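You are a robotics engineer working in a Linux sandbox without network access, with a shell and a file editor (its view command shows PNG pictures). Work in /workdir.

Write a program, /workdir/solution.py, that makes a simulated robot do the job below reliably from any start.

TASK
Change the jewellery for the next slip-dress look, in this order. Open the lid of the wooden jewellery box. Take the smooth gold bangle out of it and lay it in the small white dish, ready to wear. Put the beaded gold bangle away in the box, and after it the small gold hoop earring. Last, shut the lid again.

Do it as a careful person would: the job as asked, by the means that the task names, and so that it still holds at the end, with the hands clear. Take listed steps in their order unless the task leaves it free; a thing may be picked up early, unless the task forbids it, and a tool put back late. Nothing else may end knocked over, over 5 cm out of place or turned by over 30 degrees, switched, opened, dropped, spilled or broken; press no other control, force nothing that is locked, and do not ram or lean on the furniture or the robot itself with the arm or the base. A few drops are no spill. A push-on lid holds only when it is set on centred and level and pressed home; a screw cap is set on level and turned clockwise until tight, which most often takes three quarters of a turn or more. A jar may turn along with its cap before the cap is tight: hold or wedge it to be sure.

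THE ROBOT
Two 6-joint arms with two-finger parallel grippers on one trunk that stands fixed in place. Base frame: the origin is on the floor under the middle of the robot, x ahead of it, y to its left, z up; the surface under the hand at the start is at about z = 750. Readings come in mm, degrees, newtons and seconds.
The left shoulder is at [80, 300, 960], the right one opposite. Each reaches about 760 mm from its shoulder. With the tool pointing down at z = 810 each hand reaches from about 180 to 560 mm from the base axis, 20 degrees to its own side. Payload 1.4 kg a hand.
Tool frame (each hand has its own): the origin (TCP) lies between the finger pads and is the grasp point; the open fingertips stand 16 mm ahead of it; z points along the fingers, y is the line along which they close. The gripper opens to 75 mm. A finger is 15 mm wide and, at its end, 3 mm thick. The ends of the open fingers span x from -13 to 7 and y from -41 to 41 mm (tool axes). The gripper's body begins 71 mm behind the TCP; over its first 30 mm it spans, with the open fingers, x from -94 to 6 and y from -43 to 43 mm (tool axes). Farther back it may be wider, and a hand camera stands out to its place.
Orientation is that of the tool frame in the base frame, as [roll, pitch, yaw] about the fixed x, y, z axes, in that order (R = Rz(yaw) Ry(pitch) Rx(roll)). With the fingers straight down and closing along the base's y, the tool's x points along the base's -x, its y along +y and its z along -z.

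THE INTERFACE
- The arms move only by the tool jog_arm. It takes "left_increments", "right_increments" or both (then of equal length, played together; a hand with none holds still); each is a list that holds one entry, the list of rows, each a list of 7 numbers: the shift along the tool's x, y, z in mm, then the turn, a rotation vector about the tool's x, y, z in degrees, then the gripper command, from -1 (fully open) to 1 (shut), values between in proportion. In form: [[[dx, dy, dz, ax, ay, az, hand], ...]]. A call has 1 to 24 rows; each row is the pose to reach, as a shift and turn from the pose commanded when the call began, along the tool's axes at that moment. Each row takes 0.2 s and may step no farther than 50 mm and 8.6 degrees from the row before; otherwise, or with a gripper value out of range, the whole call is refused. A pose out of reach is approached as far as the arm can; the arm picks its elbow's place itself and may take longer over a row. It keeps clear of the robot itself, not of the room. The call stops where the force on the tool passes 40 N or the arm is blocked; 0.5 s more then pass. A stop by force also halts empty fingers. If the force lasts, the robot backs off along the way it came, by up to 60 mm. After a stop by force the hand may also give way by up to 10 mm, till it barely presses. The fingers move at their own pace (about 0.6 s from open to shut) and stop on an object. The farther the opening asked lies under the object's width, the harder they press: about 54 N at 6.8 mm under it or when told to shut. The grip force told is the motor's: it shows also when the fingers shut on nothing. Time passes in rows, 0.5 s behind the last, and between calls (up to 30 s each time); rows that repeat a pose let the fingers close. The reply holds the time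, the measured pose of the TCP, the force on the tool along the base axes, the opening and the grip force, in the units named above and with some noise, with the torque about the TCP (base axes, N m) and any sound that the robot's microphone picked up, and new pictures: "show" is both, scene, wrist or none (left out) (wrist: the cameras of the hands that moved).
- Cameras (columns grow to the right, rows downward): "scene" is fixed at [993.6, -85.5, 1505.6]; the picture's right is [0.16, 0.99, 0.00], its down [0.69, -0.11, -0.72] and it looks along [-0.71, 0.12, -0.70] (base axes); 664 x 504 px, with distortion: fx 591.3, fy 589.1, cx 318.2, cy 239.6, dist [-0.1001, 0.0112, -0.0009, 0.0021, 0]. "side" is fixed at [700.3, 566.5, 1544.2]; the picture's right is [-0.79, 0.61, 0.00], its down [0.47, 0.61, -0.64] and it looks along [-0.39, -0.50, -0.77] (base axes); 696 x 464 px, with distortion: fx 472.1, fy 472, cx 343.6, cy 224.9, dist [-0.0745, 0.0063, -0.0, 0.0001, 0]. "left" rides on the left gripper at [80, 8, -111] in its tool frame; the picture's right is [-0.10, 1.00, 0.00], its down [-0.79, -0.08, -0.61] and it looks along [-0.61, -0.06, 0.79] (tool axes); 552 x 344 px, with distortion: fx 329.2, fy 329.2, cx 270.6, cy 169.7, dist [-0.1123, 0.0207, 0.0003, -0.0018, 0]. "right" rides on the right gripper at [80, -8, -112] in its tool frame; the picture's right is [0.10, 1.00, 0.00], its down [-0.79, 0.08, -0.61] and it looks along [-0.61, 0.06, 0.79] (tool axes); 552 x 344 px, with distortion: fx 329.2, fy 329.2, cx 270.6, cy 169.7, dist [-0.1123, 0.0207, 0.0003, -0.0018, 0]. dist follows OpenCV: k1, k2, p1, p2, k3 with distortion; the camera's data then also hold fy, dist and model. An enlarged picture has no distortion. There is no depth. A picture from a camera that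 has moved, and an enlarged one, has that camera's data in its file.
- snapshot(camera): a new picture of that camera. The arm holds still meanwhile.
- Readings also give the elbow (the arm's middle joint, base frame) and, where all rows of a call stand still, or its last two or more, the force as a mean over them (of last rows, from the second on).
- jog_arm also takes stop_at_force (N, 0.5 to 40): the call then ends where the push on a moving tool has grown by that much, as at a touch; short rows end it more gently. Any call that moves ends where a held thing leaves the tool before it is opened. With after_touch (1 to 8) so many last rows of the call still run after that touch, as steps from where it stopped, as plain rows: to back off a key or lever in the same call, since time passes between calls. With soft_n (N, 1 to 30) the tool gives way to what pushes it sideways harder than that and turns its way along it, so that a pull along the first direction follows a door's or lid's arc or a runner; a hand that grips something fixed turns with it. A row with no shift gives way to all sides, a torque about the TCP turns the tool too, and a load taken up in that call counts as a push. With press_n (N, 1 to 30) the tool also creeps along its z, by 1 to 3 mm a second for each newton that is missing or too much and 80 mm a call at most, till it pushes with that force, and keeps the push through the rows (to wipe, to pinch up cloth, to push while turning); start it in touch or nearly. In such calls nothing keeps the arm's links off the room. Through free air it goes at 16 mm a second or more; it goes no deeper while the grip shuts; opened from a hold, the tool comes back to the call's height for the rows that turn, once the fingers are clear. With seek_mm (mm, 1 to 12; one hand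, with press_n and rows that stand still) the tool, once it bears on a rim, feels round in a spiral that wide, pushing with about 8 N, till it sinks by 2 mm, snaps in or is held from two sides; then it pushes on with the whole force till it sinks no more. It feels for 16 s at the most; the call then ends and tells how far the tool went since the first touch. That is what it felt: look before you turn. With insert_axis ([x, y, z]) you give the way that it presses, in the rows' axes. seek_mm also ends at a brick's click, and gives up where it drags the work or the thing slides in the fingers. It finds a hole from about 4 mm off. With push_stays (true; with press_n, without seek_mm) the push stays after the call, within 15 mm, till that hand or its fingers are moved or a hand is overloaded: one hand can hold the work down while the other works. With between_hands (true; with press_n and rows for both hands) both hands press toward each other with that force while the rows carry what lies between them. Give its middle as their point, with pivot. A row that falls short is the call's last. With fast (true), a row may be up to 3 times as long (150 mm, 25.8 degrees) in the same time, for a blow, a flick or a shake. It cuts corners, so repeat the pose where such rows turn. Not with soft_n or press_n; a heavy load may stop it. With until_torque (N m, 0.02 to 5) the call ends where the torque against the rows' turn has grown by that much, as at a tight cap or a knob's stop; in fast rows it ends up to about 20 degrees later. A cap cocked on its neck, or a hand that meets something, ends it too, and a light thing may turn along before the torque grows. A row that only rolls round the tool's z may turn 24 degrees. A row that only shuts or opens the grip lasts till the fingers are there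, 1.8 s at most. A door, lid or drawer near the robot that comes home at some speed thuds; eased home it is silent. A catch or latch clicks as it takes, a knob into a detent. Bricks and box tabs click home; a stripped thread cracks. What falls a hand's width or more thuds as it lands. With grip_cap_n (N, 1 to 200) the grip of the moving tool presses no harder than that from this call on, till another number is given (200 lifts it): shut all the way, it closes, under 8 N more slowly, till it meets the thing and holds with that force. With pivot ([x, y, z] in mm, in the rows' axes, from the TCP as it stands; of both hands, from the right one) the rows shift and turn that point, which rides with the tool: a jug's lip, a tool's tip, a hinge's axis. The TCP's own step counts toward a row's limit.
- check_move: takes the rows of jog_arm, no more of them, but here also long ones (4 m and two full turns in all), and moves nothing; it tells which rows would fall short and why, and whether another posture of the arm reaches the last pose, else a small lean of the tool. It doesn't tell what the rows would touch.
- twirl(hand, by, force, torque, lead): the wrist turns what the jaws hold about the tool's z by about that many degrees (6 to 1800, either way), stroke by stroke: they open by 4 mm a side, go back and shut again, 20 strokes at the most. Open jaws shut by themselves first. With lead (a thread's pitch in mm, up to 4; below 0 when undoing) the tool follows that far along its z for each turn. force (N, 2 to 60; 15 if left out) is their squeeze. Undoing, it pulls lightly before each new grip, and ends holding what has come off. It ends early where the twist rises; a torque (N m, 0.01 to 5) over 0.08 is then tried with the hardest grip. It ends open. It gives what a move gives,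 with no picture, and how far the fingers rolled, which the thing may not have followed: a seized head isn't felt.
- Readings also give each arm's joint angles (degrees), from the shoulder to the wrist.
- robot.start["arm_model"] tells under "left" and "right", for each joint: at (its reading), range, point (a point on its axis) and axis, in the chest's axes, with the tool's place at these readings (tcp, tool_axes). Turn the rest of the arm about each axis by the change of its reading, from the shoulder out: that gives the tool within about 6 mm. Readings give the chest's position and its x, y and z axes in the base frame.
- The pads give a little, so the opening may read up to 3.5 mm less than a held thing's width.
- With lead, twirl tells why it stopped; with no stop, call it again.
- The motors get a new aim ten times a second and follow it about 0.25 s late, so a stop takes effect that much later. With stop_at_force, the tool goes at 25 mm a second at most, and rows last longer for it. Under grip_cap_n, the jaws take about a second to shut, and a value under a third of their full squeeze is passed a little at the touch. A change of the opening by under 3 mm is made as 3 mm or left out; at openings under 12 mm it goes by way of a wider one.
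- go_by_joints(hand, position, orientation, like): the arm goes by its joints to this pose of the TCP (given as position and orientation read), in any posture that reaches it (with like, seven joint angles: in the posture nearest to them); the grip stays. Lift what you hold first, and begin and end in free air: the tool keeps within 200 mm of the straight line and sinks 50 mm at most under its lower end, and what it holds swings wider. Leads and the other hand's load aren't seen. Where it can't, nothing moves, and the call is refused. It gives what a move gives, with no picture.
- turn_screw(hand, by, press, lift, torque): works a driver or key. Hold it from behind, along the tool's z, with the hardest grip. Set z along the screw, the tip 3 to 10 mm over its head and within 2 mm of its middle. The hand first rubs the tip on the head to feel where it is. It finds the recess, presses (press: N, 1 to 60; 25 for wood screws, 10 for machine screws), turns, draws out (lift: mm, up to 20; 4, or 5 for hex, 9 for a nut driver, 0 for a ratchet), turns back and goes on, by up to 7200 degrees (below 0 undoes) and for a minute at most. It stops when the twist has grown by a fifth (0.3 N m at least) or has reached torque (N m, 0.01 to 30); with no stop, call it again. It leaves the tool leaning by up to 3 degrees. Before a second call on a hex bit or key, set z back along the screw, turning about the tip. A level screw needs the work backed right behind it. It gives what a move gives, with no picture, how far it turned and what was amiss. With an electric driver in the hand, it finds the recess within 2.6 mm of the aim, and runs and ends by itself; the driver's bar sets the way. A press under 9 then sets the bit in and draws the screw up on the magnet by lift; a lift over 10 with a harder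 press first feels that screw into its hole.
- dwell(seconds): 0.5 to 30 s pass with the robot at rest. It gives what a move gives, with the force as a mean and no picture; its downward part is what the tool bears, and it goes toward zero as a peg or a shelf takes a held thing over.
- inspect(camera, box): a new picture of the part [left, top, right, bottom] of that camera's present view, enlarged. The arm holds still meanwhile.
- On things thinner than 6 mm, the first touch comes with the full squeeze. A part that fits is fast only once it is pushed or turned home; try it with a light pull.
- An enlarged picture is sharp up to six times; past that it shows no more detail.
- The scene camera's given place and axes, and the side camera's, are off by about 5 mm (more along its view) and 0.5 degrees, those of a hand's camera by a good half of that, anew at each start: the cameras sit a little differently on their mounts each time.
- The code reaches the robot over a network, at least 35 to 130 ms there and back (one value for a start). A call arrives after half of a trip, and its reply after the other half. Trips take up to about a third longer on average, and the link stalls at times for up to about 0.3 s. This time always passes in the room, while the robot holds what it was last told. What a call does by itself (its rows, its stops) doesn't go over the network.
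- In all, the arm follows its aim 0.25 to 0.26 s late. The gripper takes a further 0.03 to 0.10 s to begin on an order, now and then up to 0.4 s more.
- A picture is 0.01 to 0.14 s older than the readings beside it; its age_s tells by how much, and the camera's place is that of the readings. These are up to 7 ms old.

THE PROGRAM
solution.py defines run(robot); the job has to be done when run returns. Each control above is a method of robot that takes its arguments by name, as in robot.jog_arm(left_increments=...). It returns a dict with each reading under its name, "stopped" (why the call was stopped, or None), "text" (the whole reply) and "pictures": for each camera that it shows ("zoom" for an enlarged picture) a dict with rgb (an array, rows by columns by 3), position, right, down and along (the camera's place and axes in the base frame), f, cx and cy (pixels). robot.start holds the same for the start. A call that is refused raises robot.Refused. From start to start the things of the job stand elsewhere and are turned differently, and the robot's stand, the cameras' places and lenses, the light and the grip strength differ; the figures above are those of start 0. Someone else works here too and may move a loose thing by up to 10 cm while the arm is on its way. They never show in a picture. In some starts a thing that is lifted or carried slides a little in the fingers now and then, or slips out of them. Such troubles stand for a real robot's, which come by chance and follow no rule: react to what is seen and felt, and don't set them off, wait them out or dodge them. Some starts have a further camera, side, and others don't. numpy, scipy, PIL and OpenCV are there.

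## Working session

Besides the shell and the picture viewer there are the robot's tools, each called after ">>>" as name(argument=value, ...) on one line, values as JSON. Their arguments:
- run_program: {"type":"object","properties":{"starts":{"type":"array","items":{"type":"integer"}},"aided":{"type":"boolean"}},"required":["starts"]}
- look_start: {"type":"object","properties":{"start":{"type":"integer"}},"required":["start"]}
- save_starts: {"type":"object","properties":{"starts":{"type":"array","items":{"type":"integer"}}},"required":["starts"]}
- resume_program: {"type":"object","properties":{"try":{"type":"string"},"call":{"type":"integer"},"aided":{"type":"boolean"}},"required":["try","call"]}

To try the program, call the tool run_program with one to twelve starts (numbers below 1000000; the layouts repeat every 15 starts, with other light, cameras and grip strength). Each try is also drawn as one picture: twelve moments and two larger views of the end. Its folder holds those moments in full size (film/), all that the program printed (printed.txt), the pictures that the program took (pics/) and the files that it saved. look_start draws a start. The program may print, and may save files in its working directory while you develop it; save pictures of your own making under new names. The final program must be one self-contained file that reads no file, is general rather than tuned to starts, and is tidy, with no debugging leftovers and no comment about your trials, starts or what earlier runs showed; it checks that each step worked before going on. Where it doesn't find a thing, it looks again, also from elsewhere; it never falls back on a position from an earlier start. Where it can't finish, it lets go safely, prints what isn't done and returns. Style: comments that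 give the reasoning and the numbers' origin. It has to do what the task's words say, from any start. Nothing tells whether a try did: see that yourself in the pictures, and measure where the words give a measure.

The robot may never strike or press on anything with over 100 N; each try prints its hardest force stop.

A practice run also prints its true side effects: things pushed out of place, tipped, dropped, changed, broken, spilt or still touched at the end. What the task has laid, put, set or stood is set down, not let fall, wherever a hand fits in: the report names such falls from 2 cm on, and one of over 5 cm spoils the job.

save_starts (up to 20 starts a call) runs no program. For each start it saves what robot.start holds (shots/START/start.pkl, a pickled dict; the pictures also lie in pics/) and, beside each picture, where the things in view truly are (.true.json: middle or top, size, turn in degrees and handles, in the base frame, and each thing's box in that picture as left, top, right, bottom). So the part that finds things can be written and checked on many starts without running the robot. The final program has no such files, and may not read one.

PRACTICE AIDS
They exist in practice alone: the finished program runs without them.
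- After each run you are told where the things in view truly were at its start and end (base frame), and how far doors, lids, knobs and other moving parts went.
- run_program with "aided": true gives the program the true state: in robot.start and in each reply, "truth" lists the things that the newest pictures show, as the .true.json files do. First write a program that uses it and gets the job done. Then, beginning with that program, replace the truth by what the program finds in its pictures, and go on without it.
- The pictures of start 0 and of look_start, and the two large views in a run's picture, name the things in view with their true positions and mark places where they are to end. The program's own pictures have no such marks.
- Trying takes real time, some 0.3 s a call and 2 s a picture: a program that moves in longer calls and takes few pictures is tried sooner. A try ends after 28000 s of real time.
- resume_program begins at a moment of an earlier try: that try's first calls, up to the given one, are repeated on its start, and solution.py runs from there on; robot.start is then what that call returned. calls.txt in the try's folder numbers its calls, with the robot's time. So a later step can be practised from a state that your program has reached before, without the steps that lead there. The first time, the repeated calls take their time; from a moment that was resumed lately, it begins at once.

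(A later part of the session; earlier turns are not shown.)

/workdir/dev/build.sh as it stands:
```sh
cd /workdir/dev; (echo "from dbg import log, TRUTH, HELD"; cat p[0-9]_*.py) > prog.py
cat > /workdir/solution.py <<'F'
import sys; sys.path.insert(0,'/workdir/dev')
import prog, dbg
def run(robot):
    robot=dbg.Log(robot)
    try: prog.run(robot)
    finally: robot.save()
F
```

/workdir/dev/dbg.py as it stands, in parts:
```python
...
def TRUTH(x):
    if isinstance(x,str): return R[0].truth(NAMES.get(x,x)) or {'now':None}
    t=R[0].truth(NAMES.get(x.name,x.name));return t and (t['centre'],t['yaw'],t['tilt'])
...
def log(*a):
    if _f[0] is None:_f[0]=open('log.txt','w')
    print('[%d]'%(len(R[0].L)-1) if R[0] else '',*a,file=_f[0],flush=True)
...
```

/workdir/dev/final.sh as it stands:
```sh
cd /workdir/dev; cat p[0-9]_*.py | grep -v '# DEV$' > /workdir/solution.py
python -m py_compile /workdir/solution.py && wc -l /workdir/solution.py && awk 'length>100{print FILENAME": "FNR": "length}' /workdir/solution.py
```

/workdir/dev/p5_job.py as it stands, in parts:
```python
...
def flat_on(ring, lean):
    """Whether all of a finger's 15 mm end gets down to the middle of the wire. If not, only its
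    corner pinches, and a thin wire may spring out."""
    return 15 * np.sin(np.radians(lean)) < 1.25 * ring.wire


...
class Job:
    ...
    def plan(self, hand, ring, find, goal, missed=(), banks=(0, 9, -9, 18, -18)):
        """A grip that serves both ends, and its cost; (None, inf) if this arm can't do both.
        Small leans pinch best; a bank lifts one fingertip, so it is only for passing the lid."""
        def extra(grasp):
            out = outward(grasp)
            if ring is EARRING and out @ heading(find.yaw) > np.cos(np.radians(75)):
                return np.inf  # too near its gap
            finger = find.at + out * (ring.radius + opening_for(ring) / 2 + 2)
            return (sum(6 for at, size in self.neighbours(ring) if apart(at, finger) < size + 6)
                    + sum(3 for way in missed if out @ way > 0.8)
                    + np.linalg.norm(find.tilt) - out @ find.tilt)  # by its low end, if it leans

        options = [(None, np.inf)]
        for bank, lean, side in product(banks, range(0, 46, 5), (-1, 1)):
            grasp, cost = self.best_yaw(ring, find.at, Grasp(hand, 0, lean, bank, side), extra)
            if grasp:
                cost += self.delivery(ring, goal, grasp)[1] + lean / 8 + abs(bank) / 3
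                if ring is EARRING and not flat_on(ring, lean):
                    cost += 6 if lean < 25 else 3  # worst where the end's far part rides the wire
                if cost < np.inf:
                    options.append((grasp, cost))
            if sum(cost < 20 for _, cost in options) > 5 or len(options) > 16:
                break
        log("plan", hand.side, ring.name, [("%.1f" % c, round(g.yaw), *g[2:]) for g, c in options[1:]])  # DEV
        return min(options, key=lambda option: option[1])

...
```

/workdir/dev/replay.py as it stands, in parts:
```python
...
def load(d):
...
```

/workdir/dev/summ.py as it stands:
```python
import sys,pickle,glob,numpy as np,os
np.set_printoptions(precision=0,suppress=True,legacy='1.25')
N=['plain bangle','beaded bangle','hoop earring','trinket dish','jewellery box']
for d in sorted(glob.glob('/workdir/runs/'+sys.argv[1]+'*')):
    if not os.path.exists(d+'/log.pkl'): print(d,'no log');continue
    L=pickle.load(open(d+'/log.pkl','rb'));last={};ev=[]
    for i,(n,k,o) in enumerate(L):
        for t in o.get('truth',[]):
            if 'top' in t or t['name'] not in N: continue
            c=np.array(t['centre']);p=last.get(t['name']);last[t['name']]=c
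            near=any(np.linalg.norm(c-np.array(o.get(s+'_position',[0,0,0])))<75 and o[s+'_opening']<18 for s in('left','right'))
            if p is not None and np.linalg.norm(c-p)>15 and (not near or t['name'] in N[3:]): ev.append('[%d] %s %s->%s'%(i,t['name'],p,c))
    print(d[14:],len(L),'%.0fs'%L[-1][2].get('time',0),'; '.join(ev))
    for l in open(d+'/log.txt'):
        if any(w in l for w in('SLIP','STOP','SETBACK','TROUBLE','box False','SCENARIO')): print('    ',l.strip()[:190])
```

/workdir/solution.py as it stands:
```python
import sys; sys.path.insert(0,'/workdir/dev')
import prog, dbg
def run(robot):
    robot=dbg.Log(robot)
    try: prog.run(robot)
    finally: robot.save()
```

```bash
cd /workdir && python dev/summ.py 031; grep -n "earring\|SLIP\|width\|down\|lifted\|way\|hover" runs/031_start53/log.txt | tail -32 | sed 's/  */ /g' | cut -c1-200; ls -d runs/*_start8 runs/*_start23 runs/*_start38 runs/*_start53 2>/dev/null; python -c "
for s in (18,20,24,26,28,307,718,2033,9001,40417,123456,555555,101,31,47,63,79,95,111): print(s,s%15,end='; ')"
```

```text
031_start52 213 345s 
031_start53 242 407s 
     [148] SLIP stopped in row 4 (right hand): the held thing left the tool; the commanded pose is now the measured one 0.0 [482.  -46.3 799.7] ([522.0, -68.0, 760.0], -89.0, 4)
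     [148] STOP the ring has slipped out 0.0 [482.  -46.3 799.7]
     [148] SETBACK the right arm was stopped: the ring has slipped out
031_start54 174 283s 
031_start58 171 284s 
29:[84] way 0 36.0 15
40:[104] hover [ 0. -2.4 0. ] 0.83 0.86
41:[107] down [ 1.3 -1.7 -1.3] [-0.6 -0.1 2.1 0.1 0.1 0. ] ([565.0, 342.0, 755.0], -55.0, 0)
42:[108] width 9.9 [ 0.9 0.8 2.1 0.3 -0.2 0.1] ([569.0, 341.0, 756.0], -63.0, 1)
43:[109] lifted 9.9 ([566.0, 340.0, 781.0], -63.0, 1)
51:[128] match earring [ 579.8 -178.6 752.2] 0.68 1.00 20.0 [0. 0.] False
53:[128] plan right earring [('15.8', 88, 10, 0, -1), ('11.5', -32, 10, 0, 1), ('15.1', 13, 15, 0, -1), ('15.9', 13, 15, 0, 1), ('14.7', 13, 20, 0, -1), ('17.5', 13, 20, 0, 1)]
54:[132] hover [-0.6 -1.2 0. ] 0.77 0.83
55:[137] down [-1.1 -0.8 0.9] [ 1.5 0.2 -0.8 0.1 -0.3 0.1] ([589.0, -186.0, 752.0], 22.0, 0)
56:[138] width 5.9 [ 1.8 -0.9 -0.9 -0.1 -0.3 -0.3] ([587.0, -185.0, 752.0], 29.0, 0)
57:[139] lifted 6.1 ([590.0, -184.0, 799.0], 29.0, 1)
58:[139] way 0 21.0 15
61:[148] SLIP stopped in row 4 (right hand): the held thing left the tool; the commanded pose is now the measured one 0.0 [482. -46.3 799.7] ([522.0, -68.0, 760.0], -89.0, 4)
64:[151] way 26.0 0 12.446349953921299
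65:[154] match earring [659.2 -73.2 752.2] 0.06 0.58 240.0 [0. 0.] False
67:[156] match earring [447.2 -18.6 752.2] 0.23 0.42 350.0 [0. 0.] False
68:[156] match earring [500. 281.8 752.2] 0.47 0.33 210.0 [0. 0.] False
69:[157] match earring [ 638.8 -340.6 752.2] 0.18 1.00 40.0 [0. 0.] False
70:[157] match earring [698.8 121.8 752.2] 0.13 1.00 220.0 [0. 0.] False
72:[160] match earring [511.1 -60.1 758.2] 0.74 0.47 220.0 [0. 0.] False
74:[163] match earring [513.1 -64.1 758.2] 0.66 0.67 230.0 [0. 0.] False
76:[163] plan right earring [('26.5', 12, 30, -9, -1), ('27.4', -3, 35, -9, -1), ('28.6', -3, 40, -9, -1), ('28.9', 57, 15, -18, -1), ('30.4', 42, 20, -18, -1), ('28.5', 27, 25, -18, -1), ('24.8', 12,
77:[167] hover [-2.4 1.2 0. ] 0.74 0.81
78:[174] down [-0.2 1. -1.7] [ 3.2 1.6 3.7 0.5 -0.8 -0.3] ([525.0, -68.0, 758.0], -88.0, 0)
79:[175] width 0.0 [ 4.7 2.3 4.8 0.3 -1.2 -0.2] ([526.0, -69.0, 758.0], -87.0, 0)
81:[181] match earring [516.9 -63.5 758.2] 0.64 0.69 60.0 [0. 0.] False
83:[181] plan right earring [('20.3', 87, 0, -9, -1), ('23.8', 87, 5, -9, -1), ('23.1', 87, 0, -18, -1), ('22.7', 72, 5, -18, -1), ('26.8', 72, 10, -18, -1), ('27.8', 57, 15, -18, -1), ('30.9', 57, 20
84:[185] hover [-1.2 3. 0. ] 0.64 0.25
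85:[192] down [0. 0. 0.] [ 1.5 2.1 1.2 0.3 -0.5 0. ] ([526.0, -69.0, 758.0], -87.0, 0)
86:[193] width 4.8 [ 1.7 1.5 0.5 0.1 -0.4 0.1] ([527.0, -68.0, 758.0], -86.0, 0)
87:[194] lifted 4.8 ([524.0, -68.0, 811.0], -86.0, 1)
93:[211] match earring [469.2 -46. 758.2] 0.57 1.00 210.0 [0. 0.] False
runs/012_start8
runs/015_start8
runs/027_start38
runs/031_start53
18 3; 20 5; 24 9; 26 11; 28 13; 307 7; 718 13; 2033 8; 9001 1; 40417 7; 123456 6; 555555 0; 101 11; 31 1; 47 2; 63 3; 79 4; 95 5; 111 6; 
```

```bash
cd /workdir && cat > dev/t_ear.py <<'E'
import sys,re,glob,pickle,os; sys.path.insert(0,'/workdir/dev')
from prog import *
np.set_printoptions(precision=1,suppress=True,linewidth=250,legacy='1.25')
out=[]
for d in sorted(glob.glob('/workdir/runs/0[1-9][0-9]_*')):
    if not os.path.exists(d+'/log.pkl') or d[14:17]<sys.argv[1]: continue
    L=pickle.load(open(d+'/log.pkl','rb'));inj=os.path.exists(d+'/log.txt') and "'drop': 'e'" in open(d+'/log.txt').read()
    for i,(n,k,o) in enumerate(L):
        if n=='jog_arm' and k.get('grip_cap_n',0) not in (0,10,200):
            s='left' if 'left_increments' in k else 'right'
            t=[t for t in o.get('truth',[]) if t['name']=='hoop earring']
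            if not t or np.linalg.norm(np.array(t[0]['centre'])-o[s+'_position'])>60: continue
            R=Rotation.from_euler('xyz',o[s+'_orientation'],degrees=True).as_matrix();lean=o[s+'_orientation'][1]
            W=[];Z=[];z0=None
            for n2,k2,o2 in L[i:]:
                if n2!='jog_arm': continue
                if s+'_increments' not in k2 or k2[s+'_increments'][0][0][6]<1: break
                W.append(o2[s+'_opening']);t2=[t for t in o2.get('truth',[]) if t['name']=='hoop earring']
                if t2: Z.append(t2[0]['tilt'])
            out.append((lean,os.path.basename(d),i,'bank %.0f'%((o[s+'_orientation'][0]+360)%360-180),'F %.0f'%o[s+'_finger_force'],W,Z[-3:],'INJ' if inj else ''))
for r in sorted(out): print(*r)
E
python dev/t_ear.py 015 | sed 's/, / /g' | cut -c1-120
```

```text
-2.6 029_start40 138 bank 0 F 21 [5.0 5.0 5.0 5.0 5.0 5.0 5.0 5.0 5.0] [1 1 1] 
-2.1 027_start35 167 bank -1 F 20 [5.9 5.9 0.0] [1 1 23] INJ
-2.0 022_start20 113 bank -1 F 21 [5.2 5.2 4.8 4.8 4.8 4.8 4.8] [1 1 1] 
-1.3 022_start307 131 bank 1 F 19 [4.9 4.9 5.1 5.1 5.1 5.1 5.1 5.1 5.1 5.1 5.1] [1 0 1] 
-1.2 024_start95 120 bank -1 F 21 [4.6 4.6 4.6 4.6 4.6 4.6 4.6] [0 0 0] 
-0.8 031_start52 163 bank 1 F 19 [5.1 5.1 5.1 5.1 5.1 5.1 5.1 5.1] [2 2 1] 
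-0.6 021_start40417 133 bank 0 F 20 [4.9 5.2 5.2 5.2 5.2 5.2 5.2 5.2] [2 2 1] 
-0.3 019_start24 259 bank 1 F 24 [5.6 5.6 5.9 5.9 5.9 5.9 5.9] [0 1 0] 
-0.1 018_start9 24 bank 1 F 23 [5.1 5.1 5.1 5.1 5.1 5.1 5.1 5.1 5.1 5.1] [0 1 1] 
-0.1 022_start24 113 bank 1 F 24 [5.6 5.6 5.6 5.6 5.6 5.6 5.6 5.6] [1 1 1] 
0.0 018_start9 250 bank 1 F 23 [5.4 5.7 5.7 5.7 5.7 5.7 5.7 5.7 5.7] [0 0 0] 
0.0 019_start24 106 bank 1 F 23 [5.6 5.6 5.6 5.6 5.6 5.6 5.6 5.6 5.6] [0 0 0] 
0.0 019_start24 222 bank 1 F 22 [5.6 5.6 5.6 5.6 5.6 5.6 5.6] [0 0 1] 
0.0 028_start39 182 bank 1 F 23 [5.5 5.5 5.5 5.5 5.5 5.5 5.5] [1 0 0] 
0.1 031_start54 138 bank 1 F 24 [5.8 5.8 5.8 5.8 5.8 5.8 5.8 5.8 5.8] [0 0 1] 
0.2 019_start24 167 bank 1 F 23 [5.6 5.6 5.6 5.6 5.6 5.6 5.6 5.6] [0 1 0] 
0.3 018_start9 149 bank 1 F 24 [5.7 5.7 5.7 5.7 5.7 5.7 5.7 5.7 5.7 5.7] [1 1 1] 
0.3 019_start24 186 bank 1 F 24 [5.6 5.6 5.6 5.6 5.6 5.6 5.6] [0 0 0] 
0.3 027_start36 159 bank -0 F 25 [5.5 5.5 0.0] [0 1 0] INJ
0.4 019_start24 127 bank 1 F 23 [5.6 5.6 5.6 5.6 5.6 5.6 5.6] [0 0 0] 
0.4 019_start24 147 bank 1 F 23 [5.6 5.6 5.6 5.6 5.6 5.6 5.6 5.6] [1 1 1] 
0.4 019_start24 204 bank 1 F 24 [5.6 5.6 5.6 5.6 5.6 5.6 5.6] [0 1 0] 
0.5 022_start123456 113 bank -0 F 25 [5.9 5.9 5.7 5.7 5.7 5.7 5.7 5.7 5.7] [6 6 5] 
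0.6 018_start4 24 bank 0 F 23 [5.8 5.8 5.8 5.8 5.8 5.8 5.8 5.8] [0 0 0] 
0.7 018_start4 285 bank 0 F 22 [5.8 5.8 5.8 5.8 5.8 5.8 5.8 5.8 5.8 5.8] [1 1 1] 
0.7 027_start36 179 bank 0 F 24 [5.7 5.7 0.0] [0 1 25] INJ
0.7 030_start42 129 bank -1 F 24 [5.5 5.5 5.5 5.5 5.5 5.5 5.5 5.5 5.5 5.5 5.5 5.5] [7 7 4] 
0.8 019_start24 241 bank 1 F 24 [5.3 5.3 5.3 5.3 5.3 5.6 5.6] [1 1 0] 
0.9 018_start11 148 bank -0 F 19 [4.0 4.0 4.2 4.2 4.2 4.2 4.2 4.2 4.2 4.2 4.2 4.2] [1 1 1] 
1.0 018_start4 155 bank 0 F 23 [5.5 5.5 5.5 5.5 5.5 5.5 5.5 5.5] [1 1 1] 
1.1 018_start11 266 bank -0 F 20 [4.0 4.0 4.2 4.2 4.2 4.2 4.2 4.2] [0 1 0] 
1.2 022_start26 104 bank -0 F 20 [4.2 4.2 4.2 4.2 4.2 4.2 4.2] [1 0 0] 
1.4 031_start53 193 bank 12 F 24 [4.8 4.8 4.8 4.8 4.8 4.8 4.8 4.8 5.0] [14 14 10] 
1.5 019_start26 117 bank -0 F 20 [4.1 4.1 4.1 4.1 4.1 4.1 4.1 4.1 4.1 4.1] [2 1 2] 
1.8 030_start41 144 bank -0 F 19 [4.1 4.1 4.1 4.1 4.1 4.1 4.1 4.1] [2 2 2] 
1.9 018_start11 26 bank -0 F 21 [4.0 4.0 4.0 4.0 4.0 4.0 4.0 4.0 4.0] [5 5 5] 
1.9 027_start38 169 bank -2 F 23 [5.2 0.0] [1 0] INJ
2.0 019_start101 105 bank -1 F 20 [5.8 5.5 5.5 5.5 5.5 5.5 5.5 5.5 5.5 5.5] [1 2 0] 
2.0 027_start38 182 bank -2 F 23 [4.9 4.9 4.9 4.9 4.9 4.9 4.9 4.9 4.9 4.9] [1 1 1] INJ
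3.2 027_start35 183 bank -0 F 21 [5.3 5.3 5.3 5.3 5.3 5.3 5.3] [24 24 24] INJ
4.1 030_start44 128 bank 1 F 21 [5.7 5.7 5.7 5.7 5.7 5.7 5.7 5.7 5.7] [2 2 2] 
4.2 019_start7 134 bank 1 F 19 [5.4 5.4 5.4 5.4 5.4 5.4 5.4 5.4 5.4 5.4 5.4] [2 3 3] 
5.3 018_start4 45 bank -0 F 23 [5.8 5.8 5.8 5.8 5.8 5.8 5.8 5.8 5.8 5.8] [1 0 0] 
5.3 018_start9 170 bank 1 F 23 [5.9 5.9 5.9 5.9 5.9 5.9 5.9 5.9 5.9 5.9] [8 8 8] 
5.4 018_start9 45 bank 1 F 24 [5.7 5.7 5.7 5.7 5.7 5.7 5.7 5.7] [0 0 0] 
5.6 018_start9 272 bank 1 F 24 [6.2 6.2 6.2 6.2 6.2 6.2 5.9 5.9 5.9 5.9 5.9] [5 5 5] 
5.8 018_start4 306 bank -0 F 22 [5.3 5.3 5.3 5.3 5.3 5.3 5.3 5.3] [0 0 0] 
5.8 022_start9001 111 bank -2 F 23 [5.6 5.6 5.6 5.6 5.6 5.6 5.6 5.6 5.6 5.6 5.6] [1 2 2] 
6.2 018_start4 176 bank -0 F 22 [5.8 5.8 5.8 5.8 5.8 5.8 5.8 5.8 5.8 5.8] [0 0 0] 
6.3 018_start11 46 bank -0 F 18 [4.2 4.2 4.2 4.2 4.2 4.2 4.2 4.2 4.2 4.2] [1 1 1] 
7.0 018_start11 173 bank -0 F 20 [5.9 5.9 5.9 5.9 5.9 5.9 5.9 5.9] [1 1 1] 
7.8 018_start11 287 bank -1 F 15 [0.0] [0] 
8.3 019_start555555 113 bank -1 F 23 [5.3 5.3 5.3 5.3 5.5 5.5 5.5 5.5 5.5 5.5] [10 8 7] 
10.0 022_start18 108 bank -0 F 23 [6.0 6.0 6.0 6.0 6.0 6.0 3.2 3.2] [5 13 14] 
10.2 024_start79 116 bank -0 F 24 [5.1 5.1 5.1 5.1 5.1 5.1 5.1] [12 12 11] 
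10.5 018_start9 294 bank 1 F 23 [5.4 5.4 5.4 5.4 5.4 5.4 5.4 5.4 5.4 5.4] [0 1 1] 
10.6 018_start4 326 bank -0 F 23 [5.1 5.1 5.1 5.1 5.1 5.1 5.1 5.1 5.1] [0 0 0] 
10.7 018_start9 64 bank 1 F 24 [6.2 6.2 6.2 6.2 6.2 6.2 6.2 6.2 6.2 3.2] [1 1 17] 
10.7 018_start9 191 bank 1 F 22 [4.3 4.3 4.3 4.3 4.3 4.3 4.3 4.3 4.3] [9 8 8] 
10.9 018_start11 299 bank -0 F 19 [4.4 4.2 4.2 4.2 4.2 4.2 4.2 4.2 4.2] [19 19 19] 
11.1 018_start4 199 bank -0 F 22 [5.5 5.5 5.5 5.5 5.5 5.5 5.5 5.5 5.5 5.5] [0 0 0] 
11.3 018_start4 68 bank -0 F 22 [5.8 5.8 5.8 5.8 5.8 5.8 5.8 5.8 5.8] [2 1 1] 
11.4 018_start11 67 bank -0 F 21 [4.0 4.2 4.2 4.2 4.2 4.2 4.2 4.2 4.2] [1 1 1] 
12.4 018_start11 194 bank -0 F 22 [0.0] [0] 
12.9 031_start53 138 bank -2 F 23 [5.9 6.1 6.1 6.1 6.1 6.1 6.1 6.1 0.0] [0 1 4] 
13.0 019_start2033 110 bank -1 F 22 [5.9 5.9 5.9 5.9 5.9 5.9 5.9 5.9 5.9] [0 0 0] 
13.1 027_start38 155 bank -2 F 24 [5.9 5.9 0.0] [0 1 0] INJ
13.7 015_start5 125 bank -0 F 21 [4.8 4.8 4.5 4.5 4.5 4.5 4.5 4.5] [7 6 7] 
14.2 015_start10 106 bank -0 F 20 [3.4 3.4 3.4 3.4 3.4 3.4 3.4 3.4 3.4 3.4 3.4] [8 7 7] 
15.7 016_start11 112 bank -1 F 19 [3.4 3.4 3.4 3.4 3.4 3.4 3.4 3.4] [16 16 16] 
15.7 018_start4 221 bank -0 F 23 [5.3 3.2 3.2 3.2 3.2 3.2 3.2 3.2 3.2 3.2] [20 20 20] 
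15.7 018_start9 211 bank 1 F 23 [4.6 3.8 3.8 3.8 3.8 3.8 3.8 0.5] [23 21 0] 
15.8 018_start9 315 bank 1 F 23 [5.1 0.0] [1 0] 
15.9 018_start4 348 bank -0 F 22 [4.4 3.7 3.7 3.7 3.7 3.7 3.7 3.7] [7 7 7] 
16.0 018_start9 87 bank 1 F 23 [3.5 3.5 3.5 3.5 3.5 3.5 3.5 3.5 3.5 3.5] [7 8 7] 
16.3 016_start9 104 bank 1 F 23 [4.9 0.0] [2 0] 
16.3 018_start4 90 bank -0 F 22 [5.3 3.2 3.2 3.2 3.2 3.2 3.2 3.2 3.2 3.2] [23 23 22] 
16.8 018_start11 87 bank -0 F 20 [3.4 3.4 3.4 3.4 3.4 3.4 3.4 3.4 3.4] [1 2 2] 
16.8 018_start11 320 bank 0 F 20 [3.4 3.4 3.4 3.4 3.4 3.4 3.4 3.4 3.4] [6 6 6] 
16.9 016_start11 98 bank -0 F 20 [4.6 0.0] [3 0] 
17.0 018_start11 208 bank 0 F 20 [3.4 3.4 3.4 3.4 3.4 3.4 3.4 3.4] [1 1 2] 
19.8 016_start2 106 bank -1 F 21 [4.6 3.8 3.8 3.8 3.8 3.8 3.8 3.4 3.0 3.0] [22 22 23] 
20.0 015_start3 100 bank -1 F 24 [4.7 3.1 3.1 3.1 3.1 3.1 3.1 3.1 3.1 3.1] [20 20 19] 
20.8 018_start9 109 bank 1 F 24 [3.5 3.5 3.2 3.2 3.2 3.2 3.2 3.2 3.2] [12 13 13] 
20.9 018_start4 369 bank -0 F 24 [4.6 4.6 4.6 4.6 4.6 4.6 4.6 4.4] [2 3 2] 
21.1 018_start4 113 bank -0 F 22 [3.2 3.2 3.2 3.2 3.2 3.2 3.2 3.2] [3 3 3] 
21.3 015_start13 102 bank -5 F 22 [3.4 3.4 3.4 3.4 3.4 3.4 3.4 3.2 3.2] [17 18 23] 
21.4 016_start4 101 bank -0 F 24 [3.2 3.2 3.2 3.2 3.2 3.2 3.2 3.2 3.2] [4 4 4] 
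21.4 018_start4 244 bank -0 F 24 [3.2 3.2 3.2 3.2 3.2 3.2 3.2 3.2] [10 10 10] 
21.5 016_start9 119 bank 1 F 24 [4.6 3.2 3.2 3.2 3.2 3.2 3.2 3.2 3.2] [21 22 22] 
21.6 018_start9 329 bank 1 F 19 [3.2 3.2 3.2 3.2 3.2 3.2 3.2 3.2] [42 42 42] 
21.8 015_start6 103 bank 0 F 24 [4.2 3.2 3.2 3.2 3.2 3.2 3.2 3.2] [7 7 6] 
21.8 018_start11 107 bank 0 F 20 [3.1 3.1 3.1 3.1 3.1 3.1 3.1 3.1 3.1 3.1] [2 1 1] 
21.8 018_start11 228 bank 0 F 19 [3.4 3.4 3.4 3.4 3.4 3.4 3.4 3.4] [3 3 3] 
21.8 018_start11 341 bank 0 F 20 [3.4 3.4 3.4 3.4 3.4 3.4 3.4 3.4 3.4] [3 4 3] 
22.4 016_start12 103 bank -0 F 23 [3.3 3.3 3.3 3.3 3.3 3.3 3.3] [7 7 7] 
24.2 015_start8 107 bank 1 F 23 [3.1 3.1 3.1 3.1 3.1 3.1 3.1 3.1] [12 12 11] 
24.5 031_start52 60 bank -2 F 19 [3.2 3.2 3.2 3.2 3.2 3.2] [15 14 15] 
24.6 019_start40417 44 bank -2 F 19 [3.4 3.4 3.4 3.4 3.4 3.4 3.4 3.4 3.4 3.4] [5 4 4] 
24.7 020_start307 44 bank -2 F 19 [4.4 3.4 3.4 3.4 3.4 3.4 3.2 3.2 3.2] [16 15 16] 
24.9 019_start40417 139 bank -1 F 20 [3.4 3.4 3.4 3.4 3.4 3.4 3.4 3.4 3.4] [1 0 0] 
24.9 019_start7 46 bank -2 F 20 [4.2 4.2 4.2 4.2 4.2 4.2] [2 1 2] 
25.0 022_start307 44 bank -1 F 19 [3.4 3.2 3.2 3.2 3.2 3.2 3.2 3.2] [14 14 14] 
25.3 021_start40417 44 bank -1 F 19 [3.4 3.4 3.4 3.4 3.4 3.4 3.4] [7 8 8] 
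25.6 031_start58 136 bank -5 F 23 [3.2 3.2 3.2 3.2 3.2 3.2 3.2] [1 2 2] 
25.7 030_start43 191 bank -6 F 22 [4.4 3.4 3.4 3.4 3.4 3.4 3.4] [15 15 15] 
25.8 027_start36 194 bank -1 F 25 [3.2 3.2 3.2 3.2 3.2 3.2 3.2] [27 27 27] INJ
26.2 022_start28 110 bank -5 F 23 [3.1 3.1 3.1 3.1 3.1 3.1 3.1 3.1] [6 6 6] 
26.6 019_start718 112 bank -5 F 22 [3.2 3.2 3.2 3.2 3.2 3.2 3.2 3.2] [15 14 15] 
29.3 018_start9 129 bank 1 F 18 [3.2 3.2 3.2 3.2 3.2 3.2 3.2 3.2] [5 5 5] 
29.4 018_start9 231 bank 1 F 24 [3.2 3.2 3.0 3.0 3.0 3.0 3.0 3.0] [11 11 11] 
29.4 018_start9 350 bank 1 F 24 [3.2 3.2 3.2 3.2 3.2 3.2 3.2 3.2 3.2 3.2] [4 4 4] 
29.6 018_start4 264 bank -0 F 23 [3.9 3.9 3.9 3.9 3.9 3.9 3.9 3.9] [17 17 17] 
29.6 018_start4 390 bank -0 F 23 [4.6 4.6 4.6 4.6 4.6 4.6 4.6 4.6 4.6 4.6] [3 3 3] 
29.7 018_start4 134 bank -0 F 22 [3.2 3.2 3.2 3.2 3.2 3.2 3.2 3.2 3.2] [1 1 1] 
30.2 018_start11 129 bank 0 F 20 [3.4 3.4 3.4 3.4 3.4 3.4 3.4 3.4] [1 0 0] 
30.3 018_start11 247 bank 0 F 20 [3.1 3.1 3.1 3.1 3.1 3.1 3.1 3.1] [1 1 1] 
30.3 018_start11 361 bank 0 F 20 [3.4 3.4 3.4 3.4 3.4 3.4 3.4 3.4] [1 1 1] 
32.5 031_start53 175 bank 21 F 28 [0.0] [0] 
43.5 016_start7 131 bank 22 F 25 [0.0] [0] 
43.8 016_start7 170 bank 23 F 20 [3.2 3.2 2.9 2.9 2.9 2.9 2.9 2.9 2.9 2.9 2.9 2.9] [4 3 3] 
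44.0 016_start7 117 bank 23 F 16 [0.0] [0] 
44.0 016_start7 144 bank 22 F 20 [0.0] [0] 
44.3 016_start7 158 bank 23 F 3 [0.0] [0] 
45.0 016_start7 103 bank 22 F 0 [0.0] [0] 
```

```bash
cd /workdir && python - <<'E'
def sub(p,*pairs):
    s=open(p).read()
    for a,b in pairs:
        assert s.count(a)==1,(p,a)
        s=s.replace(a,b)
    open(p,'w').write(s)
sub('dev/p5_job.py',
('''        options = [(None, np.inf)]
        for bank, lean, side in product(banks, range(0, 46, 5), (-1, 1)):
''','''        # At 10 and 15 degrees the far part of a finger's end would ride on the upper half of the
        # earring's thin wire and squeeze it out. With more lean, the corner pinches alone.
        leans = [lean for lean in range(0, 46, 5) if ring is not EARRING or lean not in (10, 15)]
        options = [(None, np.inf)]
        for bank, lean, side in product(banks, leans, (-1, 1)):
'''),
('''                    cost += 6 if lean < 25 else 3  # worst where the end's far part rides the wire
''','''                    cost += 4  # it may swivel on the corner
'''),
('''    """Whether all of a finger's 15 mm end gets down to the middle of the wire. If not, only its
    corner pinches, and a thin wire may spring out."""''','''    """Whether all of a finger's 15 mm end gets down to about the middle of the wire. If not, only
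    its corner pinches."""'''))
E
for n in "plain bangle" "beaded bangle"; do sed "s/hoop earring/$n/g; s/'drop': 'e'/INJECT/; s/>60/>70/" dev/t_ear.py > /tmp/t.py; python /tmp/t.py 015 | grep -v INJ | python -c "
import sys,re,collections
B=collections.defaultdict(list)
for l in sys.stdin:
    lean=float(l.split()[0]);W,Z=[eval(x) for x in re.findall(r'\[[^\]]*\]',l)];z=max(min(t,180-t) for t in Z) if Z else 0
    B[5*round(lean/5)].append((W[0],W[-1],z))
for k in sorted(B): print('$n',k,len(B[k]),'lost',sum(b[1]<2 for b in B[k]),'min width',min(b[1] for b in B[k]),'tilts',sorted(b[2] for b in B[k])[-4:])
"; done
```

```text
plain bangle 15 4 lost 0 min width 4.8 tilts [2, 10, 11, 12]
plain bangle 20 9 lost 0 min width 4.7 tilts [21, 25, 28, 29]
plain bangle 25 18 lost 0 min width 4.7 tilts [16, 20, 24, 30]
plain bangle 30 5 lost 0 min width 4.8 tilts [4, 7, 11, 30]
plain bangle 45 1 lost 0 min width 5.9 tilts [3]
beaded bangle 15 7 lost 0 min width 9.8 tilts [1, 1, 1, 6]
beaded bangle 20 17 lost 0 min width 9.6 tilts [4, 5, 6, 6]
beaded bangle 25 10 lost 0 min width 9.9 tilts [2, 2, 3, 5]
beaded bangle 30 3 lost 1 min width 0.0 tilts [0, 0, 1]
```

```bash
cd /workdir && python /tmp/t.py 015 | grep "0\.0\]" | cut -c1-150; sh dev/build.sh
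```

```text
0.7 027_start36 179 bank 0 F 24 [5.7, 5.7, 0.0] [0, 0, 0] INJ
17.6 030_start44 98 bank -3 F 21 [10.0, 10.0, 10.0, 10.0, 10.0, 10.0, 10.0, 10.0] [5, 4, 4] INJ
20.3 028_start39 142 bank 1 F 27 [9.8, 9.8, 9.8, 9.8, 9.8, 9.8, 0.0] [50, 50, 0] INJ
20.9 027_start33 103 bank 2 F 19 [12.0, 11.9, 0.0] [0, 1, 0] INJ
21.0 025_start30 95 bank 0 F 16 [13.4, 13.4, 0.0] [0, 1, 16] INJ
21.0 027_start35 106 bank -0 F 15 [13.4, 13.2, 0.0] [0, 0, 0] INJ
21.5 027_start33 121 bank 3 F 16 [13.3, 13.3, 13.3, 0.0] [1, 0, 46] INJ
21.8 027_start35 124 bank -0 F 28 [9.8, 9.8, 0.0] [0, 1, 0] INJ
23.5 027_start36 122 bank -1 F 16 [13.5, 13.5, 0.0] [0, 1, 0] INJ
32.5 031_start53 175 bank 21 F 28 [0.0] [0] 
```

>>> run_program(starts=[68,83], aided=true)

```text
start 68: the program ran to its end; ended at 273 s after 168 calls; force stops 0; side effects: none; picture: runs/032_start68/film.png
truly, at the start (base frame, mm): jewellery box lid middle [479.0, -10.0, 804.0], turned to -0.0 degrees (shut 0.0, open 105.0); trinket dish top [407.0, 155.0, 754.0], turned -149.0 degrees; beaded bangle middle [565.0, 342.0, 755.0], turned -55.0 degrees; hoop earring middle [589.0, -186.0, 752.0], turned 22.0 degrees; notebook cover middle [440.0, -373.0, 757.0], turned to 0.0 degrees (shut 178.0, open 0.0); trinket dish middle [407.0, 155.0, 759.0], turned -149.0 degrees; green pen middle [463.0, -464.0, 763.0], turned -1.0 degrees; ribbon marker middle [305.0, -446.0, 733.0]; open notebook middle [440.0, -525.0, 755.0], turned 0.0 degrees; jewellery box middle [480.0, -10.0, 775.0], turned 0.0 degrees; scented candle middle [718.0, 347.0, 806.0], turned -40.0 degrees; soft leather tie belt middle [757.0, -312.0, 768.0], its own corners [[744.0, -328.0, 779.0], [769.0, -297.0, 776.0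], [762.0, -293.0, 754.0], [737.0, -323.0, 754.0]], 8% lying open; spiral notepad middle [713.0, 134.0, 754.0], turned -55.0 degrees; scented candle middle [762.0, 442.0, 806.0], turned 0.0 degrees; round tray middle [775.0, 388.0, 757.0], turned 0.0 degrees; scented candle middle [815.0, 368.0, 800.0], turned -75.0 degrees
truly, at the end (base frame, mm): jewellery box lid middle [480.0, -9.0, 804.0], turned to -0.0 degrees (shut 0.0, open 105.0); plain bangle middle [406.0, 155.0, 758.0], turned -1.0 degrees; trinket dish top [407.0, 154.0, 754.0], turned -150.0 degrees; beaded bangle middle [473.0, 13.0, 761.0], turned -71.0 degrees; jewellery box top [481.0, -9.0, 756.0], turned 1.0 degrees; hoop earring middle [470.0, -52.0, 758.0], turned -1.0 degrees; notebook cover middle [440.0, -373.0, 757.0], turned to 0.0 degrees (shut 178.0, open 0.0); ribbon marker middle [305.0, -446.0, 733.0]; trinket dish middle [407.0, 154.0, 759.0], turned -150.0 degrees; green pen middle [463.0, -464.0, 763.0], turned -1.0 degrees; open notebook middle [440.0, -525.0, 755.0], turned 0.0 degrees; jewellery box middle [481.0, -9.0, 775.0], turned 1.0 degrees; scented candle middle [718.0, 347.0, 806.0], turned -40.0 degrees; soft leather tie belt middle [757.0, -312.0, 768.0], its own corners [[744.0, -328.0, 779.0], [769.0, -297.0, 776.0], [762.0, -293.0, 754.0], [737.0, -323.0, 754.0]], 8% lying open
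truly, parts that move: jewellery box lid turns from 0 (shut) to 105 (open) degrees: -0 at the start, -0 to 105 on the way, -0 at the end; notebook cover turns from 178 (shut) to 0 (open) degrees: 0 at the start, 0 to 0 on the way, 0 at the end

start 83: the program ran to its end; ended at 275 s after 166 calls; force stops 0; side effects: none; picture: runs/032_start83/film.png
truly, at the start (base frame, mm): jewellery box lid middle [479.0, -10.0, 804.0], turned to -0.0 degrees (shut 0.0, open 105.0); trinket dish top [407.0, 155.0, 754.0], turned -149.0 degrees; beaded bangle middle [565.0, 342.0, 755.0], turned -55.0 degrees; hoop earring middle [589.0, -186.0, 752.0], turned 22.0 degrees; notebook cover middle [440.0, -373.0, 757.0], turned to 0.0 degrees (shut 178.0, open 0.0); trinket dish middle [407.0, 155.0, 759.0], turned -149.0 degrees; green pen middle [463.0, -464.0, 763.0], turned -1.0 degrees; ribbon marker middle [305.0, -446.0, 733.0]; open notebook middle [440.0, -525.0, 755.0], turned 0.0 degrees; jewellery box middle [480.0, -10.0, 775.0], turned 0.0 degrees; scented candle middle [718.0, 347.0, 806.0], turned -40.0 degrees; soft leather tie belt middle [757.0, -312.0, 768.0], its own corners [[744.0, -328.0, 779.0], [769.0, -297.0, 776.0], [762.0, -293.0, 754.0], [737.0, -323.0, 754.0]], 8% lying open; spiral notepad middle [713.0, 134.0, 754.0], turned -55.0 degrees; scented candle middle [762.0, 442.0, 806.0], turned 0.0 degrees; round tray middle [775.0, 388.0, 757.0], turned 0.0 degrees; scented candle middle [815.0, 368.0, 800.0], turned -75.0 degrees
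truly, at the end (base frame, mm): jewellery box lid middle [483.0, -7.0, 804.0], turned to -0.0 degrees (shut 0.0, open 105.0); plain bangle middle [408.0, 151.0, 759.0], turned 2.0 degrees; trinket dish top [407.0, 154.0, 754.0], turned -150.0 degrees; beaded bangle middle [476.0, 15.0, 761.0], turned -70.0 degrees; jewellery box top [484.0, -7.0, 756.0], turned 1.0 degrees; hoop earring middle [476.0, -49.0, 758.0], turned 0.0 degrees; notebook cover middle [440.0, -373.0, 757.0], turned to 0.0 degrees (shut 178.0, open 0.0); ribbon marker middle [305.0, -446.0, 733.0]; trinket dish middle [407.0, 154.0, 759.0], turned -150.0 degrees; green pen middle [463.0, -464.0, 763.0], turned -1.0 degrees; open notebook middle [440.0, -525.0, 755.0], turned 0.0 degrees; jewellery box middle [484.0, -7.0, 775.0], turned 1.0 degrees; scented candle middle [718.0, 347.0, 806.0], turned -40.0 degrees; soft leather tie belt middle [757.0, -312.0, 768.0], its own corners [[744.0, -328.0, 779.0], [769.0, -297.0, 776.0], [762.0, -293.0, 754.0], [737.0, -323.0, 754.0]], 8% lying open
truly, parts that move: jewellery box lid turns from 0 (shut) to 105 (open) degrees: -0 at the start, -0 to 105 on the way, -0 at the end; notebook cover turns from 178 (shut) to 0 (open) degrees: 0 at the start, 0 to 0 on the way, 0 at the end
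```

```bash
cd /workdir && sh dev/final.sh && cp solution.py dev/old/solution_v2.py && grep -c "DEV\|dbg\|TRUTH" solution.py; head -20 solution.py
```

```text
1553 /workdir/solution.py
0
"""Change the jewellery: open the box, lay the smooth bangle in the dish, put the beaded bangle and
then the earring in the box, and shut the lid.

Everything is found in pictures by its outline; only sizes are given, in mm. The arms' readings are
too coarse for an earring, so each arm first calibrates itself on the shut box, and a hand only
takes what its own camera has just seen. Every step ends with a look at its result, and is done
again if something has slipped or been moved.
"""

from collections import namedtuple
from itertools import product

import cv2
import numpy as np
from scipy.linalg import block_diag
from scipy.ndimage import gaussian_filter1d, map_coordinates, uniform_filter1d
from scipy.optimize import minimize
from scipy.spatial.transform import Rotation

TABLE = 750.0
```

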